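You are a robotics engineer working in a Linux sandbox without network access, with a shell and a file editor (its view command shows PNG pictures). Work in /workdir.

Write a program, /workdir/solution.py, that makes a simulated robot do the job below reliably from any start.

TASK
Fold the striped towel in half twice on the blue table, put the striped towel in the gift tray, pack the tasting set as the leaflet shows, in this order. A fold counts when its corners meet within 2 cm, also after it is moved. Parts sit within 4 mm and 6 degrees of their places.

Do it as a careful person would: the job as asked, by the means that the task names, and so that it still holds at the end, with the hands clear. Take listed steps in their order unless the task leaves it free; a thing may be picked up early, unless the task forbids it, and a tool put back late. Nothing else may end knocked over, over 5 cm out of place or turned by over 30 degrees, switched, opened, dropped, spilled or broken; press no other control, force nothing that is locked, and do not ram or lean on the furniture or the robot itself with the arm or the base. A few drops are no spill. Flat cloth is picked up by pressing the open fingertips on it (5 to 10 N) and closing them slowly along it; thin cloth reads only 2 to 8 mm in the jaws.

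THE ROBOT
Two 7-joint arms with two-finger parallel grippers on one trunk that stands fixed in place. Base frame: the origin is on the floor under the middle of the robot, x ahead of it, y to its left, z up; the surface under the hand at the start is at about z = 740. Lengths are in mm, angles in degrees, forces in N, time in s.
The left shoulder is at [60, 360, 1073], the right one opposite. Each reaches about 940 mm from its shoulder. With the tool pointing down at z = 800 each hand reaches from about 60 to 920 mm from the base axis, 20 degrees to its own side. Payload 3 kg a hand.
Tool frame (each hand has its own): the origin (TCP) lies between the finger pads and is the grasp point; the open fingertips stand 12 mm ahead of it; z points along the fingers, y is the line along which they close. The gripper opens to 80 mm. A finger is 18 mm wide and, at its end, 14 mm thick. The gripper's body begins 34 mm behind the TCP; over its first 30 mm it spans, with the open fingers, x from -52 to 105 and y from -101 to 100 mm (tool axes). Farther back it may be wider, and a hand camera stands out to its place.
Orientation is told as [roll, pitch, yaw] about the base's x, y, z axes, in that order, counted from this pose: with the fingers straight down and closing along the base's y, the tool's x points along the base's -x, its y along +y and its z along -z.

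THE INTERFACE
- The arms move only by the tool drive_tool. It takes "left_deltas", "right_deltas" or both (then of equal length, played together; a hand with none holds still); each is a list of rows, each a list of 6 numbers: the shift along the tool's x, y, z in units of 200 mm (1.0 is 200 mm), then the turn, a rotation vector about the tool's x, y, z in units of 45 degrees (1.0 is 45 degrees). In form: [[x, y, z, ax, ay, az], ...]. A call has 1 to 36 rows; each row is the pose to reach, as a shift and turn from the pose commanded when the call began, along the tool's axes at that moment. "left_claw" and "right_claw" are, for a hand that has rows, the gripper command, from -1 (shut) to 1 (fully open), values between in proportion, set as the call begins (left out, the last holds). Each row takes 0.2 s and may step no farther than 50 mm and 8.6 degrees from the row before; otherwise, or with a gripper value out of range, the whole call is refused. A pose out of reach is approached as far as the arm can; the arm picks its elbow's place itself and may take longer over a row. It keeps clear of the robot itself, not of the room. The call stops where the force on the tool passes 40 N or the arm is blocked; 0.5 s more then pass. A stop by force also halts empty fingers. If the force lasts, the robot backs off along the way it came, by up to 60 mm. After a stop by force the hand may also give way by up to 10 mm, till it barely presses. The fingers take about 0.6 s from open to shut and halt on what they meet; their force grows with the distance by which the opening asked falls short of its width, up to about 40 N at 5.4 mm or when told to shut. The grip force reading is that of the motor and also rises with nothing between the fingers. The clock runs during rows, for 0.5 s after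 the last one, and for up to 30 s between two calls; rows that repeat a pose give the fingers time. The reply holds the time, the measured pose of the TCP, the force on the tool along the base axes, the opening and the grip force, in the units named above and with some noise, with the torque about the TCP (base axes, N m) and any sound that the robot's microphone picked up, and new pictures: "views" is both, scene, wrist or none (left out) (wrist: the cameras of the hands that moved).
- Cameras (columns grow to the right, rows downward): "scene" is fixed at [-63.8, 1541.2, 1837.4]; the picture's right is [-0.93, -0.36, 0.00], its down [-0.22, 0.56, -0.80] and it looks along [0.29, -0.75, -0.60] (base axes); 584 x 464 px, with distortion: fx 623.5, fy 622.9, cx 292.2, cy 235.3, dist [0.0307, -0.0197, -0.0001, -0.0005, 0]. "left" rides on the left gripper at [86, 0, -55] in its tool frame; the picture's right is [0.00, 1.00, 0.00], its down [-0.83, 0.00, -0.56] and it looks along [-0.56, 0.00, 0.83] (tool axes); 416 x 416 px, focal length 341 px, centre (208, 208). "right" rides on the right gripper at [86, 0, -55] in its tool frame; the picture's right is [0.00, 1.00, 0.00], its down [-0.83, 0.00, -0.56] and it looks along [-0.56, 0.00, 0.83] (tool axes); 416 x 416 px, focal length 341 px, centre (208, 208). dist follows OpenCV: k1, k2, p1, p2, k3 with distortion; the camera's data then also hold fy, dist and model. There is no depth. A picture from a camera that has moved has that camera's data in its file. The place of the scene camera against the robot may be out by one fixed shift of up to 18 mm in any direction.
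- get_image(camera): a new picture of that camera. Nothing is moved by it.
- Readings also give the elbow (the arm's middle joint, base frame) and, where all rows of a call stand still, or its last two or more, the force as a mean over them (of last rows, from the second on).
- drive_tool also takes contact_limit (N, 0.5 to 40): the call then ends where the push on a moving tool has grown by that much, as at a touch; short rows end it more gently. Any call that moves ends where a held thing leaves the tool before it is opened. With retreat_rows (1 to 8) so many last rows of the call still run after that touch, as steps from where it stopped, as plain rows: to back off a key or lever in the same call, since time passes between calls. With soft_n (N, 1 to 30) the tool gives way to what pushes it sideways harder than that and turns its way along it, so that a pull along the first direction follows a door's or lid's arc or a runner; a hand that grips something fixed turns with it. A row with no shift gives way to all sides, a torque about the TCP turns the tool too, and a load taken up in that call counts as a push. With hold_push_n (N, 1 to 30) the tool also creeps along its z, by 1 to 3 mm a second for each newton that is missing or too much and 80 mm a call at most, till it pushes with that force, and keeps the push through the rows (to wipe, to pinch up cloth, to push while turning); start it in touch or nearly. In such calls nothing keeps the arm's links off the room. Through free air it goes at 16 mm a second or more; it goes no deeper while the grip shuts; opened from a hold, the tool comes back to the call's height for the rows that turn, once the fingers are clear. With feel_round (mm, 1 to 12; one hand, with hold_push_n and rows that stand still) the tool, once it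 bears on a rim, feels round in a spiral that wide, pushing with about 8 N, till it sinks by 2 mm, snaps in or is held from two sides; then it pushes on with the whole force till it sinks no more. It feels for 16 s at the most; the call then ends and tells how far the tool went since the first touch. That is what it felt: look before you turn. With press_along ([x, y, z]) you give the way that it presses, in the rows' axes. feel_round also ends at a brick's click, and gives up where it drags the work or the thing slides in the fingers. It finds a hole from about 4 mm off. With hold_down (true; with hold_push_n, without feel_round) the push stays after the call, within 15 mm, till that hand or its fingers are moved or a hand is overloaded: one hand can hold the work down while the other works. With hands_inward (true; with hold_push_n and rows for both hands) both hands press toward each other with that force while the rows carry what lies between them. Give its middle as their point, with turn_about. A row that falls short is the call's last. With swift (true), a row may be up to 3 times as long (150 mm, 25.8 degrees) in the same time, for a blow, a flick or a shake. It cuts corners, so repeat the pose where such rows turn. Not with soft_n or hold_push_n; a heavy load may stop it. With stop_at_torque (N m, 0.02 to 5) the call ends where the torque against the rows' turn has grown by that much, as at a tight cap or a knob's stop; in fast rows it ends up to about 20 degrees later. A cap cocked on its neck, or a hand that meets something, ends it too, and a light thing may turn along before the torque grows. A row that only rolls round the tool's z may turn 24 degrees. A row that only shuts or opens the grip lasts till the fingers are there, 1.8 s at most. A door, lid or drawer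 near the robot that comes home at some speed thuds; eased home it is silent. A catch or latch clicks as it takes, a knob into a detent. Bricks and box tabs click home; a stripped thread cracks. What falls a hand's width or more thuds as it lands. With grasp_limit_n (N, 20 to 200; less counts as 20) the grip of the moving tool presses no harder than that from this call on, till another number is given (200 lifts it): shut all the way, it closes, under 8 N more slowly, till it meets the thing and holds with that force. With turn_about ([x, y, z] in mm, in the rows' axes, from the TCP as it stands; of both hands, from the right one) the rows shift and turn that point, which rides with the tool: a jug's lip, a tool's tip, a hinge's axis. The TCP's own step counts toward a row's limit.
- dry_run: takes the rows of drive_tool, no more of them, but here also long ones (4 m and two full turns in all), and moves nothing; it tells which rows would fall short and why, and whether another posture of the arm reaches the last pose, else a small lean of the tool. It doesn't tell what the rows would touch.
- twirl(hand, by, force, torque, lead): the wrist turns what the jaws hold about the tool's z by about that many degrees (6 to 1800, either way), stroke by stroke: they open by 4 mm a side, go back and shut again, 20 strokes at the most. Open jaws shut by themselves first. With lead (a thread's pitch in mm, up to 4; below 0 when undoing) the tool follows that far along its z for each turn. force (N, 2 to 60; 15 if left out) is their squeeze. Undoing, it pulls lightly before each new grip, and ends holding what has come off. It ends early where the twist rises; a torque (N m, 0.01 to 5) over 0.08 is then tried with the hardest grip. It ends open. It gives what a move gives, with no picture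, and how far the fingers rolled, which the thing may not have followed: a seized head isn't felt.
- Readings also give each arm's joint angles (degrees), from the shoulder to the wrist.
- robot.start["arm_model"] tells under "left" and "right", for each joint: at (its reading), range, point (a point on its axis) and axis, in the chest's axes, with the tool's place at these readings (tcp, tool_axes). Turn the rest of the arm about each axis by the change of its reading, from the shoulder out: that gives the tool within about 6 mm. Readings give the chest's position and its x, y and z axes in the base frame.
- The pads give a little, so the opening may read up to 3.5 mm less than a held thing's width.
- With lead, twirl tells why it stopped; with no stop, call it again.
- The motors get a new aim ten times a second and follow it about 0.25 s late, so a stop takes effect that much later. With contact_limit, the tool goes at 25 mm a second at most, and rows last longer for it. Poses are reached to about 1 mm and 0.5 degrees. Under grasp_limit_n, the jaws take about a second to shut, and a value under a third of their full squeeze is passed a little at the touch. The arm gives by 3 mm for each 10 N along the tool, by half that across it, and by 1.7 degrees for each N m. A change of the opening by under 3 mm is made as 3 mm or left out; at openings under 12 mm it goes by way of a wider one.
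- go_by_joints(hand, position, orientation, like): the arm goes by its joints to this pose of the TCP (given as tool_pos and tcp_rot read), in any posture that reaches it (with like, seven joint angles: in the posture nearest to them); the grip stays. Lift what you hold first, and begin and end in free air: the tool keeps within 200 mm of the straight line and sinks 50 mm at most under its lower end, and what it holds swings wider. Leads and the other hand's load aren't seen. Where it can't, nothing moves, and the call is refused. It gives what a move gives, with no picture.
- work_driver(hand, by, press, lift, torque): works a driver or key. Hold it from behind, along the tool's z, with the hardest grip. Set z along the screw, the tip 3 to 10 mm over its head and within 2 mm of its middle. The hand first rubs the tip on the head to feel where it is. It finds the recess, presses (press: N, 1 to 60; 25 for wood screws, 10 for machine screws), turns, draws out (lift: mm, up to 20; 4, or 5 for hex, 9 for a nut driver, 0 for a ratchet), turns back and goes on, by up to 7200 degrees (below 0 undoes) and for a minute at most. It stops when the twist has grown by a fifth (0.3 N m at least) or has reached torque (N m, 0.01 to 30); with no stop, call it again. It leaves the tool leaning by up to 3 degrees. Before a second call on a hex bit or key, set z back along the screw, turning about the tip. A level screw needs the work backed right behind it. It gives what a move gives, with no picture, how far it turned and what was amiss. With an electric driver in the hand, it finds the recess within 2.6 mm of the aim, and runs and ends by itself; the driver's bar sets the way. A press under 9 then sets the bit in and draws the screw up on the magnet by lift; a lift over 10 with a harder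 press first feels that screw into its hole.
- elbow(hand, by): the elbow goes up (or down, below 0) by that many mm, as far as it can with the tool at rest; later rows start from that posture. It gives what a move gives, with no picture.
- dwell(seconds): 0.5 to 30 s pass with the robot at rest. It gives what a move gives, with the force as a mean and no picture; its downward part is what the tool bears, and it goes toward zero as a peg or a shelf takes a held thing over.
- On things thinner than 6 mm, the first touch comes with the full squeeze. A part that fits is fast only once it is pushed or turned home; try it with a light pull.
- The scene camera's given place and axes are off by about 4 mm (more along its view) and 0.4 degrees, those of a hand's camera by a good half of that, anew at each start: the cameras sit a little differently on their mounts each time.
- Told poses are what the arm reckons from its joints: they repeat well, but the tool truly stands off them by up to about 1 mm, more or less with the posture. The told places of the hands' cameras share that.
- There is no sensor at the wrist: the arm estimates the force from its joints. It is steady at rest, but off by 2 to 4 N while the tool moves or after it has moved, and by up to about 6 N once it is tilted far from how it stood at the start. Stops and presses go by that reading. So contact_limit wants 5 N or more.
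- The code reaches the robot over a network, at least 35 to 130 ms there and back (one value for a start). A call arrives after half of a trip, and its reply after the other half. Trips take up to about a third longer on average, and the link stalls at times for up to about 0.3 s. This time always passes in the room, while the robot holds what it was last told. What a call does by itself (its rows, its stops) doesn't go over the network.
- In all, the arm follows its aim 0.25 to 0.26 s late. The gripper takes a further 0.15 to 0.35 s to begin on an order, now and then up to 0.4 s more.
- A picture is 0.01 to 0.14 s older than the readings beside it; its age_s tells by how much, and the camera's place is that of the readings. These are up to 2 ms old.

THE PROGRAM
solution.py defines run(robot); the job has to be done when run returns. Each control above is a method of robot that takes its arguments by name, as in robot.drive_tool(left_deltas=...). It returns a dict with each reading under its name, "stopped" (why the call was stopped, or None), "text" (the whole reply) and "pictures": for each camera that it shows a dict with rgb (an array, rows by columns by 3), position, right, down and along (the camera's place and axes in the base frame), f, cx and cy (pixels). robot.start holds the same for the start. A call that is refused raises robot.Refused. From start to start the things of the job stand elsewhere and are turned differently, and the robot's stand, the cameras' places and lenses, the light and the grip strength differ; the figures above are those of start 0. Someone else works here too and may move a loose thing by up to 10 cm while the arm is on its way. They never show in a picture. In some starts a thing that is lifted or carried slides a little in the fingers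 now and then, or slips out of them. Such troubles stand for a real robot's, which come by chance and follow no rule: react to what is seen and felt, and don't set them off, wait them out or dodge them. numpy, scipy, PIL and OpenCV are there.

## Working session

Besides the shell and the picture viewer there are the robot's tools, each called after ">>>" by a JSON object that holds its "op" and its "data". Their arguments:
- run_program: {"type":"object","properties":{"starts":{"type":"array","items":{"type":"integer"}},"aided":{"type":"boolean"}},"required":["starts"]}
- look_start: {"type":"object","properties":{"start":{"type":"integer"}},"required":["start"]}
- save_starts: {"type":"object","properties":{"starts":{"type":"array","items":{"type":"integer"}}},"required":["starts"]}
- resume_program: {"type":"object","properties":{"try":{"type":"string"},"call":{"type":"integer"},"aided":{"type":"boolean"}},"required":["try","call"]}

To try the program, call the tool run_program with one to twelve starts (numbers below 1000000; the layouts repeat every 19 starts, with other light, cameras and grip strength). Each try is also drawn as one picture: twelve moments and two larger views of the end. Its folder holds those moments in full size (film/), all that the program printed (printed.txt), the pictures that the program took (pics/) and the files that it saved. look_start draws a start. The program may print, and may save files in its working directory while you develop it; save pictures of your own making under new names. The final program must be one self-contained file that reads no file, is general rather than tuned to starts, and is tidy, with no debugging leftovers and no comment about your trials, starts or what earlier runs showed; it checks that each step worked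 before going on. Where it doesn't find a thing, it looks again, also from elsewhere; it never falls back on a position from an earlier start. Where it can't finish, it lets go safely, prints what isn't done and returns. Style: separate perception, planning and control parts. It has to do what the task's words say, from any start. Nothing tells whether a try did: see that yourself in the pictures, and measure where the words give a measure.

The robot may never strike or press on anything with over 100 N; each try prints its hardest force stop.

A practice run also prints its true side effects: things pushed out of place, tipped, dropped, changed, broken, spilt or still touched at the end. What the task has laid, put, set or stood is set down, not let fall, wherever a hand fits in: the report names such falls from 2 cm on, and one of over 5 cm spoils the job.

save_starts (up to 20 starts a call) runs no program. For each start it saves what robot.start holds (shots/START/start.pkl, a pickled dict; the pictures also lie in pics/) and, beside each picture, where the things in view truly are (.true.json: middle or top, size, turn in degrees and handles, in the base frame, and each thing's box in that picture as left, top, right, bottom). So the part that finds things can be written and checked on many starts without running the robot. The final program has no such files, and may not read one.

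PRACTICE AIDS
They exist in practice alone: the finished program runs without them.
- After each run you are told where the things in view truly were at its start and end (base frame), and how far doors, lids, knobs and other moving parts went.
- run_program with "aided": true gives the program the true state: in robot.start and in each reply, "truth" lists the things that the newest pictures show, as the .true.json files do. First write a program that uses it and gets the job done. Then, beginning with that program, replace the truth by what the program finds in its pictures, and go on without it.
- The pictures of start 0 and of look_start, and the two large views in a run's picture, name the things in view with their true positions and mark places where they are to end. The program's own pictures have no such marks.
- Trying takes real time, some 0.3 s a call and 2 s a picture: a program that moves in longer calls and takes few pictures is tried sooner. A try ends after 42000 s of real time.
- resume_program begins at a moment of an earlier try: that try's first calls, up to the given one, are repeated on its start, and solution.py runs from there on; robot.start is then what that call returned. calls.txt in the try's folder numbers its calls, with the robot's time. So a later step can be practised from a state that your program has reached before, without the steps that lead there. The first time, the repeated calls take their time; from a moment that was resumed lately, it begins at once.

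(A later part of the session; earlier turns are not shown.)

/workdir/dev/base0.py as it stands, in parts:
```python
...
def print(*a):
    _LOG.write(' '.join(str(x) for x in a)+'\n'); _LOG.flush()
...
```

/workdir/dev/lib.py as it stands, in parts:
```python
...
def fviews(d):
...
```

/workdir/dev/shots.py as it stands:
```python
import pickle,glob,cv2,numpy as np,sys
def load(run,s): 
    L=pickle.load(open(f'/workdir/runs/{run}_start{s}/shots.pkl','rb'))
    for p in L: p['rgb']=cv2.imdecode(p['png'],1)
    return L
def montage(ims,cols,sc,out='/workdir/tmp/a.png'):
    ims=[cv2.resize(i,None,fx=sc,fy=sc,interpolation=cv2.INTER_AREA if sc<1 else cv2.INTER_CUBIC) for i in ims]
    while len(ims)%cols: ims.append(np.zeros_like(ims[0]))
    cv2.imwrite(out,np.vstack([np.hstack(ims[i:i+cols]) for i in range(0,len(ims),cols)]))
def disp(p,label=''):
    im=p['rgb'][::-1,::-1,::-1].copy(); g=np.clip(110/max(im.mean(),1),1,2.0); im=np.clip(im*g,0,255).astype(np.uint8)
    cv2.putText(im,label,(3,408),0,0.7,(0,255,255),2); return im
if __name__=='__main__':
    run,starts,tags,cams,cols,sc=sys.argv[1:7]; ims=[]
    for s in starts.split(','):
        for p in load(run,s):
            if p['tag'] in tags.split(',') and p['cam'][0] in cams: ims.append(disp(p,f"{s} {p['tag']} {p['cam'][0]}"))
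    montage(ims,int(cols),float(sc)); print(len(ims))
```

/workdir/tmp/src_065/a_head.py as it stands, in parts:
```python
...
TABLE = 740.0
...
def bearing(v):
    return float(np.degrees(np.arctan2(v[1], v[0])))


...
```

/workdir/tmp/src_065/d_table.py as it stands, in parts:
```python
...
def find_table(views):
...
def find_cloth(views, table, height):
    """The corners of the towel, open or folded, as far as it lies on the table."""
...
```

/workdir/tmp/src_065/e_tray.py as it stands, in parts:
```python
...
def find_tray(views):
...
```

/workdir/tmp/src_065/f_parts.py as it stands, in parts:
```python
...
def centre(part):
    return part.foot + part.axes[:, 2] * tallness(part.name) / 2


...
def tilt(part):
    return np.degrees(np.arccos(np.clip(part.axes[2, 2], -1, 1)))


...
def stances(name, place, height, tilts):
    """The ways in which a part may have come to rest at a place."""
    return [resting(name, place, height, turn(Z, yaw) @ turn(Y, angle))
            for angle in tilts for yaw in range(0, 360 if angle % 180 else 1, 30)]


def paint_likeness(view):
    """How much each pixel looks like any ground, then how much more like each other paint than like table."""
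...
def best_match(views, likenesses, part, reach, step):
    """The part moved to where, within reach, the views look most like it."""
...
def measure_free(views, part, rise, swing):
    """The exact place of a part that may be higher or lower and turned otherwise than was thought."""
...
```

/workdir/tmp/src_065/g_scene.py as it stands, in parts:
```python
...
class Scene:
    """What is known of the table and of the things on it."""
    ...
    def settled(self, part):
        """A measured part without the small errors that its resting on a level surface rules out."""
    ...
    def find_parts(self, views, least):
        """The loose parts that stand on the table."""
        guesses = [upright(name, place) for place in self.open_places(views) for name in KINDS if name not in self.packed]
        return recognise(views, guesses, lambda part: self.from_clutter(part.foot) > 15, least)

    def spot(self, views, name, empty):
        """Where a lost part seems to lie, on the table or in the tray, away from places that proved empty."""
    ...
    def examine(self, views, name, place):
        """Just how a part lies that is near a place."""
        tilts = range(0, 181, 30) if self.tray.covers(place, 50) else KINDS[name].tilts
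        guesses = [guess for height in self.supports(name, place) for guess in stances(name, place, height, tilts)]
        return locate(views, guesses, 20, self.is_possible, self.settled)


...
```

View /workdir/tmp/a.png

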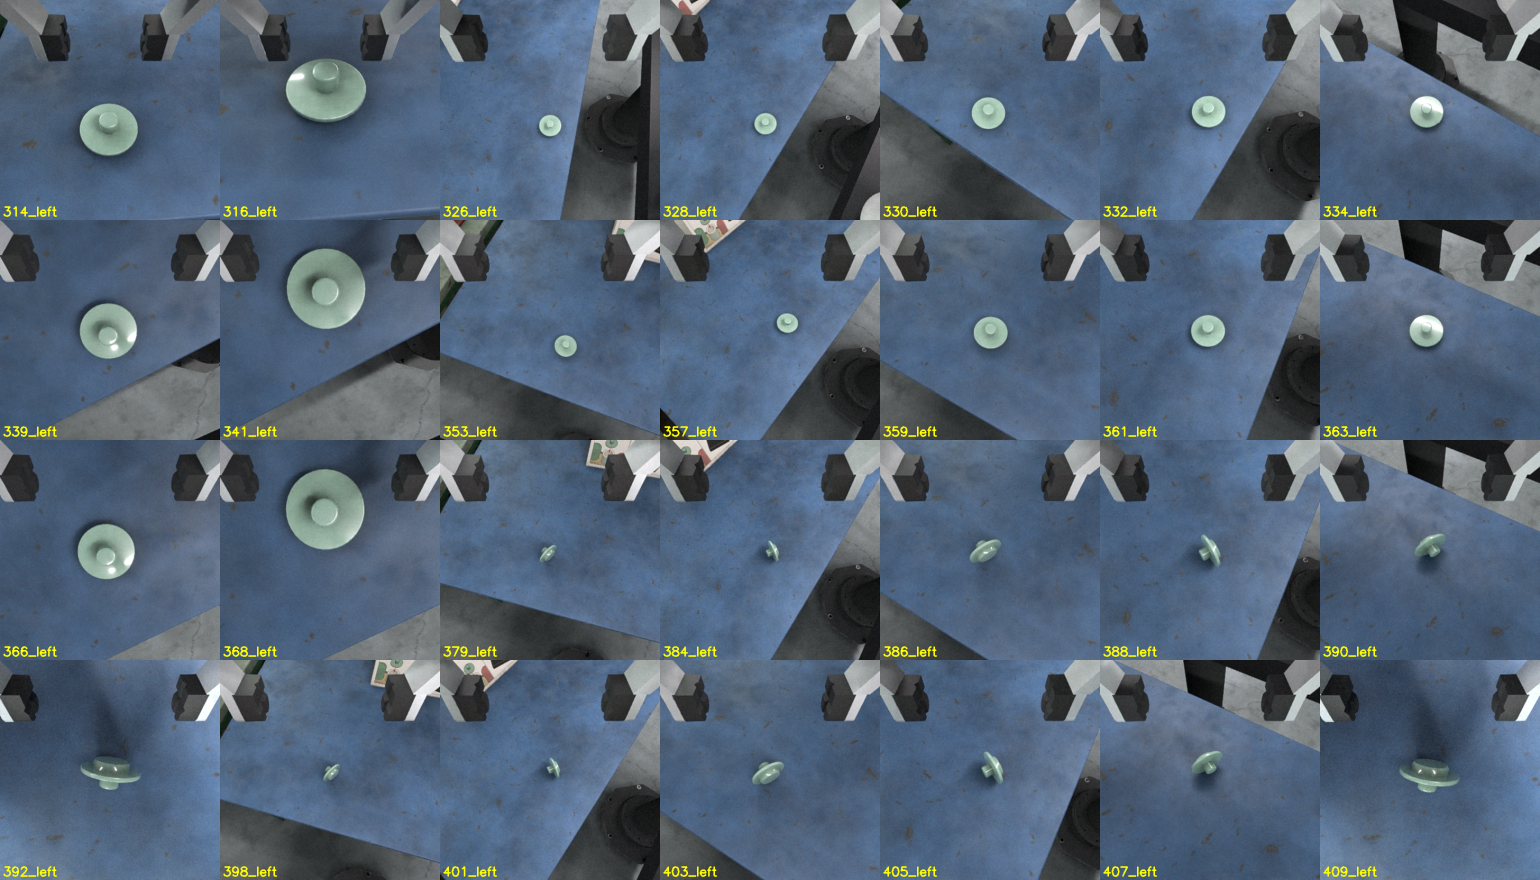

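```bash
cd /workdir && cat dev/intray.py | head -30; cat > dev/lid.py <<'EOF'
exec(open('/workdir/dev/lib.py').read())
import warnings; warnings.simplefilter('ignore')
V=fviews('065_start204431'); S=[v for (n,c),v in V.items() if n<=8]
for v in V.values(): v.gap=64
table,tray=find_table(S),find_tray(S); sc=Scene(S,table,tray,find_cloth(S[:2],table,2))
def d(p): return None if p is None else '%s t%.0f dir %.0f sc %.2f'%((centre(p)-Z*TABLE).round(1),tilt(p),bearing(p.axes[:,2]),p.score)
for a,b in(((326,328),(330,332,334)),((353,357),(359,361,363)),((379,384),(386,388,390))):
    A=[V[n,'l'] for n in a]; B=[V[n,'l'] for n in b]
    print('find_parts',{n:d(p) for n,p in sc.find_parts(A,.3).items()})
    p=sc.spot(A,'cup lid',[]); print('spot',d(p)); q=sc.examine(B,'cup lid',centre(p)[:2]); print('examine',d(q))
    L=[paint_likeness(v) for v in B]
    for t in (0,90,143):
        R=sorted((best_match(B,L,g,20,5.) for g in stances('cup lid',centre(p)[:2],0,[t])),key=by_score)[-3:]
        for r in R:
            f=measure_free(B,r,8,12); s=sc.settled(f); print('  ',t,'rough',d(r),'| free',d(f),'| settled',d(s),'colour %.2f'%best_match(B,L,s,3,1.5).score)
EOF
python3 dev/lid.py
```

```text
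exec(open('/workdir/dev/lib.py').read())
import sys
ims={}
for run in sys.argv[1:]:
  for s in runsof(run):
    L=[p for p in load(run,s) if 'lay_in_tray' in p['tag']]
    txt=open(f'runs/{run}_start{s}/log.txt').read()
    if not L: continue
    p=L[-1]; v=View(p,p['tcp'],p['gap']); v=View(p,p['tcp'],p['gap'],balance=table_balance(v))
    m=re.findall(r'find_tray Tray\(middle=array\(\[(.*?)\]\), row=([-\d.]+)',txt)[0]; t=Tray(np.array([float(x) for x in m[0].split(',')]),float(m[1]))
    a,b=np.meshgrid(np.arange(-130,130,1.5),np.arange(-60,320,1.5))
    P=above(t.middle,12)+a[...,None]*heading(t.row)+b[...,None]*heading(t.row-90)
    im=np.clip(np.nan_to_num(v.sample(P))[...,::-1]*330,0,255).astype(np.uint8).copy()
    sh=re.findall(r'share_in_tray (\S+)',txt)
    cv2.putText(im,'%d L%d %s'%(s,s%19,','.join(sh[:-1] or sh)),(2,248),0,.45,(0,255,255),1); ims[(s%19,s)]=im
ims=[ims[k] for k in sorted(ims)]; ims+=[ims[0]*0]*(-len(ims)%8)
cv2.imwrite('tmp/a.png',np.vstack([np.hstack(ims[i:i+8]) for i in range(0,len(ims),8)]))
find_parts {'cup lid': '[408.5 316.5  12.5] t0 dir 0 sc 0.86', 'infuser': '[325.  58.  20.] t0 dir 0 sc 0.38'}
spot [406.6 318.8  14. ] t174 dir -136 sc 0.87
examine [406.6 317.3  12.5] t0 dir 0 sc 0.80
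   0 rough [406.6 318.8  12.5] t0 dir 0 sc 0.78 | free [406.6 317.3  14.1] t1 dir 132 sc 0.98 | settled [406.6 317.3  12.5] t0 dir 0 sc 0.98 colour 0.81
   90 rough [416.6 328.8  27. ] t90 dir 60 sc 0.46 | free [416.1 327.2  13.3] t96 dir 51 sc 0.30 | settled [416.1 327.2  13.3] t96 dir 51 sc 0.30 colour 0.52
   90 rough [401.6 328.8  27. ] t90 dir 120 sc 0.46 | free [400.1 328.9  13.9] t87 dir 121 sc 0.38 | settled [400.1 328.9  13.9] t87 dir 121 sc 0.38 colour 0.49
   90 rough [406.6 333.8  27. ] t90 dir 90 sc 0.50 | free [406.1 333.   21.4] t95 dir 91 sc 0.32 | settled [406.1 333.   21.4] t95 dir 91 sc 0.32 colour 0.49
   143 rough [406.6 318.8  15.1] t143 dir -90 sc 0.69 | free [406.6 317.3   8.2] t177 dir -53 sc 0.93 | settled [406.6 317.3   8.2] t177 dir -53 sc 0.93 colour 0.81
   143 rough [406.6 318.8  15.1] t143 dir -30 sc 0.69 | free [406.7 317.2   8. ] t177 dir -48 sc 0.94 | settled [406.7 317.2   8. ] t177 dir -48 sc 0.94 colour 0.81
   143 rough [406.6 318.8  15.1] t143 dir -60 sc 0.70 | free [406.7 317.2   8.1] t177 dir -56 sc 0.95 | settled [406.7 317.2   8.1] t177 dir -56 sc 0.95 colour 0.81
find_parts {'cup lid': '[460.  273.5  12.5] t0 dir 0 sc 0.85', 'infuser': '[323.5  60.   20. ] t0 dir 0 sc 0.35'}
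spot [459.  273.6   9.9] t174 dir -72 sc 0.85
examine [458.6 272.1   8.2] t178 dir -63 sc 0.78
   0 rough [459.  273.6  12.5] t0 dir 0 sc 0.78 | free [458.5 272.2  14.1] t2 dir 115 sc 0.96 | settled [458.5 272.2  12.5] t0 dir 0 sc 0.96 colour 0.80
   90 rough [474.  273.6  27. ] t90 dir 0 sc 0.45 | free [474.8 273.7  25.4] t80 dir -4 sc 0.21 | settled [474.8 273.7  25.4] t80 dir -4 sc 0.21 colour 0.51
   90 rough [469.  283.6  27. ] t90 dir 60 sc 0.45 | free [468.6 282.6  16.7] t92 dir 51 sc 0.31 | settled [468.6 282.6  16.7] t92 dir 51 sc 0.31 colour 0.52
   90 rough [459.  288.6  27. ] t90 dir 90 sc 0.49 | free [460.6 286.4  13.9] t98 dir 85 sc 0.31 | settled [460.6 286.4  13.9] t98 dir 85 sc 0.31 colour 0.51
   143 rough [459.  273.6  15.1] t143 dir -90 sc 0.68 | free [458.6 272.1   8.2] t177 dir -63 sc 0.95 | settled [458.6 272.1   8.2] t177 dir -63 sc 0.95 colour 0.81
   143 rough [459.  273.6  15.1] t143 dir -60 sc 0.68 | free [458.6 272.    8.1] t177 dir -63 sc 0.95 | settled [458.6 272.    8.1] t177 dir -63 sc 0.95 colour 0.81
   143 rough [459.  273.6  15.1] t143 dir -30 sc 0.69 | free [458.6 272.1   8.1] t177 dir -56 sc 0.95 | settled [458.6 272.1   8.1] t177 dir -56 sc 0.95 colour 0.81
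find_parts {'cup lid': '[475.  283.   12.5] t0 dir 0 sc 0.35', 'infuser': '[323.5  16.5  20. ] t0 dir 0 sc 0.31', 'red caddy': '[320.5 249.5  32. ] t0 dir 0 sc 0.31'}
spot [473.5 286.3  15.1] t143 dir -130 sc 0.24
examine [472.8 284.5  15.1] t143 dir -111 sc 0.18
   0 rough [473.5 276.3  12.5] t0 dir 0 sc 0.27 | free [474.  277.1  12.6] t11 dir -131 sc 0.28 | settled [474.  277.1  12.5] t0 dir 0 sc 0.28 colour 0.35
   90 rough [468.5 281.3  27. ] t90 dir -150 sc 0.52 | free [467.9 284.1  32.3] t92 dir -135 sc 0.35 | settled [467.9 284.1  32.3] t92 dir -135 sc 0.35 colour 0.58
   90 rough [468.5 281.3  27. ] t90 dir -120 sc 0.60 | free [467.  279.4  29.4] t89 dir -121 sc 0.58 | settled [467.  279.4  29.4] t89 dir -121 sc 0.58 colour 0.67
   90 rough [468.5 286.3  27. ] t90 dir 60 sc 0.64 | free [470.4 285.3  29.2] t91 dir 59 sc 0.74 | settled [470.4 285.3  29.2] t91 dir 59 sc 0.74 colour 0.71
   143 rough [468.5 276.3  15.1] t143 dir 30 sc 0.41 | free [470.2 276.7  17.9] t146 dir 37 sc 0.27 | settled [470.2 276.7  15.1] t143 dir 37 sc 0.27 colour 0.47
   143 rough [468.5 281.3  15.1] t143 dir 90 sc 0.44 | free [466.  281.1  16. ] t141 dir 73 sc 0.34 | settled [466.  281.1  15.1] t143 dir 73 sc 0.34 colour 0.51
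   143 rough [468.5 281.3  15.1] t143 dir 60 sc 0.44 | free [466.2 281.1  16.2] t141 dir 72 sc 0.33 | settled [466.2 281.1  15.1] t143 dir 72 sc 0.33 colour 0.51
```

```bash
cd /workdir; ls; wc -l src/*; cat dev/lid.py; cmp solution.py tmp/final_065.py && echo same
```

```text
__pycache__
dev
pics
runs
shots
solution.py
src
start0
tmp
   68 src/a_head.py
   63 src/b_view.py
  117 src/c_fit.py
  123 src/d_table.py
   75 src/e_tray.py
  280 src/f_parts.py
  126 src/g_scene.py
  454 src/h_plan.py
  112 src/i_rig.py
  512 src/j_job.py
 1930 total
exec(open('/workdir/dev/lib.py').read())
import warnings; warnings.simplefilter('ignore')
V=fviews('065_start204431'); S=[v for (n,c),v in V.items() if n<=8]
for v in V.values(): v.gap=64
table,tray=find_table(S),find_tray(S); sc=Scene(S,table,tray,find_cloth(S[:2],table,2))
def d(p): return None if p is None else '%s t%.0f dir %.0f sc %.2f'%((centre(p)-Z*TABLE).round(1),tilt(p),bearing(p.axes[:,2]),p.score)
for a,b in(((326,328),(330,332,334)),((353,357),(359,361,363)),((379,384),(386,388,390))):
    A=[V[n,'l'] for n in a]; B=[V[n,'l'] for n in b]
    print('find_parts',{n:d(p) for n,p in sc.find_parts(A,.3).items()})
    p=sc.spot(A,'cup lid',[]); print('spot',d(p)); q=sc.examine(B,'cup lid',centre(p)[:2]); print('examine',d(q))
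    L=[paint_likeness(v) for v in B]
    for t in (0,90,143):
        R=sorted((best_match(B,L,g,20,5.) for g in stances('cup lid',centre(p)[:2],0,[t])),key=by_score)[-3:]
        for r in R:
            f=measure_free(B,r,8,12); s=sc.settled(f); print('  ',t,'rough',d(r),'| free',d(f),'| settled',d(s),'colour %.2f'%best_match(B,L,s,3,1.5).score)
same
```

```bash
cd /workdir; cat src/g_scene.py
```

```text
# ---------------------------------------------------------------- the scene as a whole

# In packing order, as the leaflet shows: the hole, the part it sits on, its foot's height as it enters and when home,
# and whether it has to be pressed on.
Seat = namedtuple("Seat", "hole base entry home snaps", defaults=[False])
SEATS = {
    "green caddy": Seat(-1, None, INSERT_TOP, TRAY_FLOOR),
    "red caddy": Seat(1, None, INSERT_TOP, TRAY_FLOOR),
    "cup": Seat(0, None, INSERT_TOP, TRAY_FLOOR),
    "green lid": Seat(-1, "green caddy", 69.0, 54.0, True),
    "red lid": Seat(1, "red caddy", 69.0, 54.0, True),
    "infuser": Seat(0, "cup", 55.0, 21.0),
    "cup lid": Seat(0, "infuser", 61.0, 54.0),
}


class Scene:
    """What is known of the table and of the things on it."""

    def __init__(self, views, table, tray, towel):
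        self.table, self.tray, self.towel = table, tray, towel
        self.loose, self.packed = {}, {}
        self.failed_grips = []  # where and how a part could not be taken
        known = bare_table(views) | tray.covers(MAP, 15) | self.on_towel(MAP, 15) | ~on_table(table, MAP)
        clutter = morph(morph(~known, cv2.MORPH_OPEN, 80), cv2.MORPH_DILATE, 36) & ~known
        outside, inside = (cv2.distanceTransform(np.uint8(mask), cv2.DIST_L2, 5) for mask in (~clutter, clutter))
        self.clutter = CELL * (outside - inside)

    def from_clutter(self, points):
        """The distance from the big things that are no part of the job."""
        cells = np.int32((points[..., :2] - MAP_CORNER) / CELL).clip(0, np.subtract(MAP.shape[:2], 1))
        return self.clutter[cells[..., 0], cells[..., 1]]

    def on_towel(self, points, margin):
        low, high = self.towel.min(0) - margin, self.towel.max(0) + margin
        return ((points[..., :2] > low) & (points[..., :2] < high)).all(-1)

    def touches_towel(self, part):
        return cv2.pointPolygonTest(np.float32(self.towel), centre(part)[:2].tolist(), True) > -PART_RADIUS - 8

    def parts(self, but_at=None):
        """All parts, or all but those at a place."""
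        parts = [*self.loose.values(), *self.packed.values()]
        return [part for part in parts if but_at is None or apart(centre(part), but_at) > 20]

    def update(self, found):
        """Takes in newly found loose parts and forgets any that were thought to stand in their places."""
        kept = {name: part for name, part in self.loose.items()
                if all(apart(centre(part), centre(new)) > 38 for new in found.values())}
        self.loose = {**kept, **found}

    def move_tray(self, tray):
        self.tray = tray
        self.packed = {name: upright(name, tray.hole(SEATS[name].hole), SEATS[name].home) for name in self.packed}

    def is_home(self, part):
        seat = SEATS[part.name]
        return tilt(part) < 10 and norm(part.foot - above(self.tray.hole(seat.hole), seat.home)) < 9

    def is_possible(self, part):
        """Whether a part could be there: clear of the clutter, and on top of any other part in its place."""
        beneath = [other for other in self.parts() if apart(centre(part), centre(other)) < 35]
        return self.from_clutter(part.foot) > 15 and all(top(part) > top(other) - 2 and underside(part) > 15 for other in beneath)

    def supports(self, name, place):
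        """The heights at which a part could rest near a place."""
        heights = [top(part) for part in self.parts() if apart(place, centre(part)) < 50]
        heights += [SEATS[name].home] * any(apart(place, self.tray.hole(index)) < 50 for index in (-1, 0, 1))
        return heights + ([TOWEL_IN_TRAY, INSERT_TOP] if self.tray.covers(place, 35) else [0.0])

    def settled(self, part):
        """A measured part without the small errors that its resting on a level surface rules out."""
        angle = min(KINDS[part.name].tilts, key=lambda each: abs(each - tilt(part)))
        on_table = underside(part) < 12 and not self.tray.covers(centre(part), 25)
        if abs(angle - tilt(part)) > (25 if on_table else 10):
            return part
        level = resting(part.name, centre(part)[:2], 0, turn(Z, bearing(part.axes[:, 2])) @ turn(Y, angle))
        rise = 0 if on_table else max(centre(part)[2] - centre(level)[2], 0)
        return level._replace(foot=level.foot + Z * rise, score=part.score)

    def open_places(self, views):
        return [place for place in likely_places(views, self.table)
                if self.from_clutter(place) > 0 and not self.tray.covers(place, 10)]

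    def find_parts(self, views, least):
        """The loose parts that stand on the table."""
        guesses = [upright(name, place) for place in self.open_places(views) for name in KINDS if name not in self.packed]
        return recognise(views, guesses, lambda part: self.from_clutter(part.foot) > 15, least)

    def spot(self, views, name, empty):
        """Where a lost part seems to lie, on the table or in the tray, away from places that proved empty."""
        def is_possible(part):
            return self.is_possible(part) and all(apart(centre(part), place) > 30 for place in empty)

        grid = MAP[::16, ::16, :2]
        guesses = [guess for place in [*self.open_places(views), *grid[self.tray.covers(grid, 35)]]
                   for height in self.supports(name, place) for guess in stances(name, place, height, KINDS[name].tilts)]
        return locate(views, guesses, 25, is_possible, self.settled)

    def examine(self, views, name, place):
        """Just how a part lies that is near a place."""
        tilts = range(0, 181, 30) if self.tray.covers(place, 50) else KINDS[name].tilts
        guesses = [guess for height in self.supports(name, place) for guess in stances(name, place, height, tilts)]
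        return locate(views, guesses, 20, self.is_possible, self.settled)


def measure_seat(view, scene, name):
    """The exact place of the hole or of the part that a part goes into, and the share of its rims found."""
    def fit(shift):
        if seat.base:
            base = scene.packed[seat.base]
            base = measure_standing(view, base._replace(foot=base.foot + shift))
            return Fit(base.foot[:2], base.score)
        return fit_outline([view], hole_outline, scene.tray.hole(seat.hole) + shift[:2], [5.0, 5.0], (12, 6, 3), gilding)

    seat = SEATS[name]
    near = fit(np.zeros(3))
    around = heading(np.arange(0, 360, 45)) * 11
    return near if near.support > 0.6 else max(near, *map(fit, around), key=lambda each: each.support)


def lies_in_tray(patch, tray):
    """Whether the towel's patch lies within the tray's compartment."""
    return patch is not None and tray.contains(MAP[patch], 8).mean() > 0.93
```

```bash
cd /workdir; cat src/f_parts.py
```

```text
# ---------------------------------------------------------------- the parts of the tasting set

# A part is a stack of round sections. Each end of one shows discs, as (radius, paint), one over the other.
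# Rims are its sharp circles seen from above: (radius, height, 1 or -1 if it gets brighter or darker outward, else 0).
# Skirts are the lower edges seen from the side: (radius, height). The jaws take it at grip, where it is width wide.
# Tilts are those at which it can rest on a level surface.
Section = namedtuple("Section", "radius low high wall top bottom")
Kind = namedtuple("Kind", "sections rims skirts grip width tilts")
Part = namedtuple("Part", "name foot axes score")
PART_RADIUS = 27.0


def caddy(paint):
    body = Section(25.0, 0, 64, paint + " wall", [(24.4, "tin")], [(25.0, paint)])
    return Kind([body], [(24.4, 64.3, 0)], [(25.0, 2.2)], 50, 50.0, (0, 90, 180))


def caddy_lid(paint):
    body = Section(27.0, 0, 18, paint + " wall", [(26.0, paint), (20.1, "gold"), (18.2, paint)], [(27.0, paint)])
    return Kind([body], [(18.25, 18.3, 1), (20.1, 18.3, -1), (25.4, 18.0, 0)], [(27.1, 1.1)], 15, 54.0, (0, 90, 180))


KINDS = {
    "green caddy": caddy("green"),
    "red caddy": caddy("red"),
    "cup": Kind([Section(25.5, 0, 50, "china wall", [(25.5, "china"), (22.3, "grey")], [(25.5, "china")])],
                [(22.25, 49.8, 1), (25.5, 49.9, 0)], [(24.9, 3.7)], 41, 51.0, (0, 90, 180)),
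    "green lid": caddy_lid("green"),
    "red lid": caddy_lid("red"),
    "infuser": Kind([Section(20.5, 0, 34, "steel wall", [], [(20.5, "steel")]),
                     Section(27.0, 34, 40, "steel wall", [(27.0, "steel"), (17.5, "grey")], [(27.0, "steel")])],
                    [(17.3, 38.9, 1), (27.05, 39.9, 0)], [(27.05, 33.9), (20.5, 2.7)], 43, 54.0, (0, 79, 180)),
    "cup lid": Kind([Section(16.0, 0, 7, "china wall", [], [(16.0, "china")]),
                     Section(27.0, 7, 11, "china", [(27.0, "china")], [(27.0, "china")]),
                     Section(8.2, 11, 25, "china", [(8.2, "china")], [])],
                    [(26.6, 10.6, 0), (8.1, 24.3, 0)], [(26.4, 7.6)], 24, 16.5, (0, 143)),
}
HULLS = {name: np.concatenate([ring(section.radius, height, 30)[0] for section in kind.sections
                               for height in (section.low, section.high)]) for name, kind in KINDS.items()}

# A paint's tint lies near a stretch of (redness, blueness), since walls mirror the table; then its brightness.
PAINTS = {
    "table": ((-0.070, 0.100), (-0.095, 0.135), 0.020, (-2.1, -0.8)),
    "green": ((-0.330, -0.190), (-0.130, -0.070), 0.040, (-2.2, -0.7)),
    "green wall": ((-0.330, -0.190), (-0.150, 0.060), 0.040, (-2.4, -0.7)),
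    "red": ((0.560, 0.000), (0.120, 0.000), 0.050, (-2.2, -0.5)),
    "red wall": ((0.560, 0.000), (0.020, 0.110), 0.045, (-2.4, -0.6)),
    "gold": ((-0.150, -0.150), (0.250, -0.110), 0.045, (-1.25, -0.4)),
    "tin": ((-0.040, 0.020), (-0.015, 0.020), 0.020, (-2.7, -1.4)),
    "grey": ((-0.025, 0.005), (-0.020, -0.005), 0.016, (-1.9, -0.9)),
    "china": ((-0.085, -0.005), (-0.070, 0.025), 0.016, (-1.15, -0.4)),
    "china wall": ((-0.085, 0.000), (-0.105, 0.100), 0.016, (-1.7, -0.6)),
    "steel": ((-0.030, 0.020), (-0.020, 0.005), 0.015, (-0.7, 0.0)),
    "steel wall": ((-0.025, 0.010), (-0.070, 0.090), 0.015, (-1.7, 0.0)),
}
OTHER_GROUNDS = {
    "towel": ((-0.013, -0.011), (-0.003, -0.020), 0.011, (-1.3, -0.3)),
    "insert": ((0.045, -0.133), (0.065, -0.146), 0.015, (-1.4, -0.7)),
    "tray": ((-0.015, 0.015), (0.010, -0.005), 0.020, (-3.2, -2.1)),
}


def by_score(part):
    return part.score


def tallness(name):
    return KINDS[name].sections[-1].high


def centre(part):
    return part.foot + part.axes[:, 2] * tallness(part.name) / 2


def hull(part):
    """Points round the edges of a part."""
    return part.foot + HULLS[part.name] @ part.axes.T


def underside(part):
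    """The height of a part's lowest point over the table."""
    return hull(part)[:, 2].min() - TABLE


def top(part):
    return hull(part)[:, 2].max() - TABLE


def tilt(part):
    return np.degrees(np.arccos(np.clip(part.axes[2, 2], -1, 1)))


def stands_on_table(part):
    return tilt(part) < 10 and underside(part) < 1


def upright(name, place, height=0.0):
    return Part(name, above(place, height), np.eye(3), 0.0)


def resting(name, place, height, axes):
    """A part that is turned in any way and rests on a surface at a height."""
    part = Part(name, np.zeros(3), axes, 0.0)
    return part._replace(foot=above(place - centre(part)[:2], height - hull(part)[:, 2].min()))


def stances(name, place, height, tilts):
    """The ways in which a part may have come to rest at a place."""
    return [resting(name, place, height, turn(Z, yaw) @ turn(Y, angle))
            for angle in tilts for yaw in range(0, 360 if angle % 180 else 1, 30)]


def paint_likeness(view):
    """How much each pixel looks like any ground, then how much more like each other paint than like table."""
    def likeness(start, end, width, brightness):
        stretch, tint = np.float32(np.subtract(end, start)), tones[..., 1:] - np.float32(start)
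        off = norm(tint - (tint @ stretch / (stretch @ stretch)).clip(0, 1)[..., None] * stretch) / width
        return np.exp(-0.5 * (off ** 2 + ((tones[..., 0] - tones[..., 0].clip(*brightness)) / 0.2) ** 2))

    rows, columns = np.indices(view.image.shape[:2])
    tones = tone(view.colour(np.stack([columns, rows], -1)))
    table, *others = (likeness(*paint) for paint in PAINTS.values())
    ground = np.max([table, *(0.8 * likeness(*paint) for paint in OTHER_GROUNDS.values())], 0)
    return np.stack([ground, *(each - 0.5 * table for each in others)])


def drawing(view, part, step):
    """Pixels, some mm apart, that a part and a band of table round it would cover, and their paints."""
    zoom = (centre(part) - view.origin) @ view.axes[:, 2] / view.focal / step
    size = int(130 / step)
    corner = view.project(centre(part)) - size / 2 / zoom

    def circle(radius, height):
        pixels = view.project(part.foot + ring(radius, height, 20)[0] @ part.axes.T)
        return np.int32((pixels - corner) * zoom * 16)

    canvas = np.zeros((size, size), np.uint8)
    number = list(PAINTS).index
    eye = (view.origin - part.foot) @ part.axes[:, 2]
    for section in sorted(KINDS[part.name].sections, key=lambda each: -abs((each.low + each.high) / 2 - eye)):
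        hull = cv2.convexHull(np.vstack([circle(section.radius, section.low), circle(section.radius, section.high)]))
        cv2.fillConvexPoly(canvas, hull, number(section.wall), shift=4)
        if not section.low < eye < section.high:
            height, discs = (section.high, section.top) if eye > section.low else (section.low, section.bottom)
            for radius, paint in discs:
                cv2.fillConvexPoly(canvas, circle(radius, height), number(paint), shift=4)
    rows, columns = np.nonzero(cv2.distanceTransform(np.uint8(canvas == 0), cv2.DIST_L2, 3) * step < 7.5)
    return corner + np.column_stack([columns, rows]) / zoom, canvas[rows, columns]


def best_match(views, likenesses, part, reach, step):
    """The part moved to where, within reach, the views look most like it."""
    steps = np.arange(-reach, reach + 0.1, step)
    shifts = np.stack(np.meshgrid(steps, steps, [0.0]), -1).reshape(-1, 3)
    total, seen = np.zeros(len(shifts)), np.zeros(len(shifts))
    for view, likeness in zip(views, likenesses):
        moved = view.project(centre(part) + shifts)
        if (centre(part) - view.origin) @ view.axes[:, 2] < 90 or not view.shows(moved).any():
            continue
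        pixels, paints = drawing(view, part, min(step, 3.5))
        u, v = np.int32(pixels + (moved - view.project(centre(part)))[:, None] + 0.5).clip(0, likeness.shape[1] - 1).T
        values, used = likeness[paints[:, None], v, u], np.unique(paints)
        band = paints == 0
        values[band] -= 0.5 * likeness[used[1:, None, None], v[band], u[band]].max(0, initial=0)
        members = np.float32(paints == used[:, None])
        areas, shown = members.sum(1, keepdims=True), members @ np.isfinite(values)
        weights = shown / np.sqrt(areas) / np.sqrt(areas).sum()
        total += (weights * np.sqrt((members @ np.nan_to_num(values) / np.maximum(shown, 1)).clip(0))).sum(0)
        seen += weights.sum(0)
    scores = (total / np.maximum(seen, 0.85)) ** 2
    return part._replace(foot=part.foot + shifts[np.argmax(scores)], score=scores.max())


def recognise(views, guesses, is_possible, least):
    """The upright guesses that the views bear out, best first: each part once, and no two in one place."""
    likenesses = [paint_likeness(view) for view in views]
    rough = sorted(filter(is_possible, (best_match(views, likenesses, guess, 25, 5.0) for guess in guesses)), key=by_score)
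    fine = [best_match(views, likenesses, part, 4.5, 1.5) for part in rough[-60:] if part.score > least - 0.15]
    parts = {}
    for part in sorted(fine, key=by_score, reverse=True):
        taken = any(apart(part.foot, other.foot) < 38 for other in parts.values())
        if part.score > least and part.name not in parts and not taken:
            parts[part.name] = part
    return parts


def locate(views, guesses, reach, is_possible, settled):
    """Of guesses at one part in any stance, the one that colours and edges together bear out best."""
    likenesses = [paint_likeness(view) for view in views]
    rough = sorted(filter(is_possible, (best_match(views, likenesses, guess, reach, 5.0) for guess in guesses)), key=by_score)
    fits = filter(is_possible, (settled(measure_free(views, part, 8, 12)) for part in rough[-50:]))
    return max((fit._replace(score=fit.score * best_match(views, likenesses, fit, 3, 1.5).score) for fit in fits),
               key=by_score, default=None)


def likely_places(views, table):
    """Places, 50 mm apart, near which something small stands out from the table."""
    standing_out = (usually(blueness(tones) < 0.15, tones) for tones in (overhead(views, h) for h in (15, 50)))
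    things = np.any([morph(mask, cv2.MORPH_OPEN, 15) & ~morph(mask, cv2.MORPH_OPEN, 110) for mask in standing_out], 0)
    return np.unique(np.round(MAP[things & on_table(table, MAP)][:, :2] / 50), axis=0) * 50


def part_outline(name, foot, axes, view, whole):
    """A part's rims, and with whole also its skirts and flanks: points, tangents, which show, which get brighter."""
    def curve(points, tangents, shown=True, change=0):
        return points, tangents * (change or 1), np.full(len(points), shown), np.full(len(points), change != 0)

    def circle(radius, height, faces_eye, change=0):
        points, tangents = ring(radius, height)
        near_side = (points[:, :2] @ eye[:2] > 1.5 * radius ** 2) & (change == 0)
        return curve(points, tangents, faces_eye | near_side, change)

    kind, eye = KINDS[name], (view.origin - foot) @ axes
    curves = [circle(radius, height, eye[2] > height, change) for radius, height, change in kind.rims]
    curves += [circle(radius, height, eye[2] < height) for radius, height in kind.skirts if whole]
    body = kind.sections[0]
    for side in (1, -1) if whole and body.high > 30 else ():
        flank = body.radius * heading(bearing(eye) + side * np.degrees(np.arccos(min(body.radius / norm(eye[:2]), 1))))
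        curves.append(curve(*line(flank + Z * 6, flank + Z * (body.high - 12), 16)))
    points, tangents, shown, brighter = joined(curves)
    rays, heights = eye - points, points[:, 2]
    for section in kind.sections:
        between = (heights < section.low - 1) & (eye[2] > section.low) | (heights > section.high + 1) & (eye[2] < section.high)
        for height in (section.low, section.high):
            crossing = points + rays * (height - points[:, 2:]) / rays[:, 2:]
            shown &= ~between | (norm(crossing[:, :2]) > section.radius + 0.5)
    return foot + points @ axes.T, tangents @ axes.T, shown, brighter


def fit_part(views, name, place, guess, spread, reaches, whole=False):
    """Fits the values from which place gives a part's foot and axes."""
    brighter = part_outline(name, *place(guess), views[0], whole)[3]
    fit = fit_outline(views, lambda values, view: part_outline(name, *place(values), view, whole)[:3], guess, spread,
                      reaches, lambda profiles: np.where(brighter[:, None], brightening(profiles), contrast(profiles)))
    return Part(name, *place(fit.values), fit.support)


def measure_standing(view, part):
    """The exact place of an upright part; its score is the share of its rims that were found."""
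    def place(values):
        return np.r_[values, part.foot[2]], np.eye(3)

    return fit_part([view], part.name, place, part.foot[:2], [5.0, 5.0], (8, 4, 3))


def seek_standing(view, part):
    """Like measure_standing, for a part that may be some way off; also how well the colours agree there."""
    rough = best_match([view], [paint_likeness(view)], part, 15, 3.0)
    return max(measure_standing(view, rough), measure_standing(view, part), key=by_score), rough.score


def measure_free(views, part, rise, swing):
    """The exact place of a part that may be higher or lower and turned otherwise than was thought."""
    def place(values):
        change = Rotation.from_rotvec(part.axes[:, :2] @ np.radians(values[3:])).as_matrix()
        return centre(part) + values[:3] + change @ (part.foot - centre(part)), change @ part.axes

    return fit_part(views, part.name, place, np.zeros(5), [6.0, 6.0, rise, swing, swing], (10, 6, 3), True)


def measure_held(view, part):
    """The exact place of a part in the jaws, which may have slid and turned between the pads."""
    position, rotation = view.tool

    def place(values):
        swing = turn(rotation[:, 1], values[3])
        return position + rotation @ values[:3] + swing @ (part.foot - position), swing @ part.axes

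    def fit(guess, spread):
        return fit_part([view], part.name, place, np.array(guess, float), spread, (14, 8, 4, 3), True)

    best = fit((0, 0, 0, 0), [1.0, 1.0, 0.7, 1.5])
    for enough, swings in ((0.78, (0, -12, 12)), (0.5, (-25, 25, -38, 38, -51, 51, -64, 64))):
        if best.score < enough:
            slid = max((fit((x, 0, z, swing), [3, 1, 3, 5])
                        for x in (0, -6, 6, -12, 12) for z in (0, 6, 12, -5) for swing in swings), key=by_score)
            best = slid if slid.score > best.score + 0.22 else best
    return best
```

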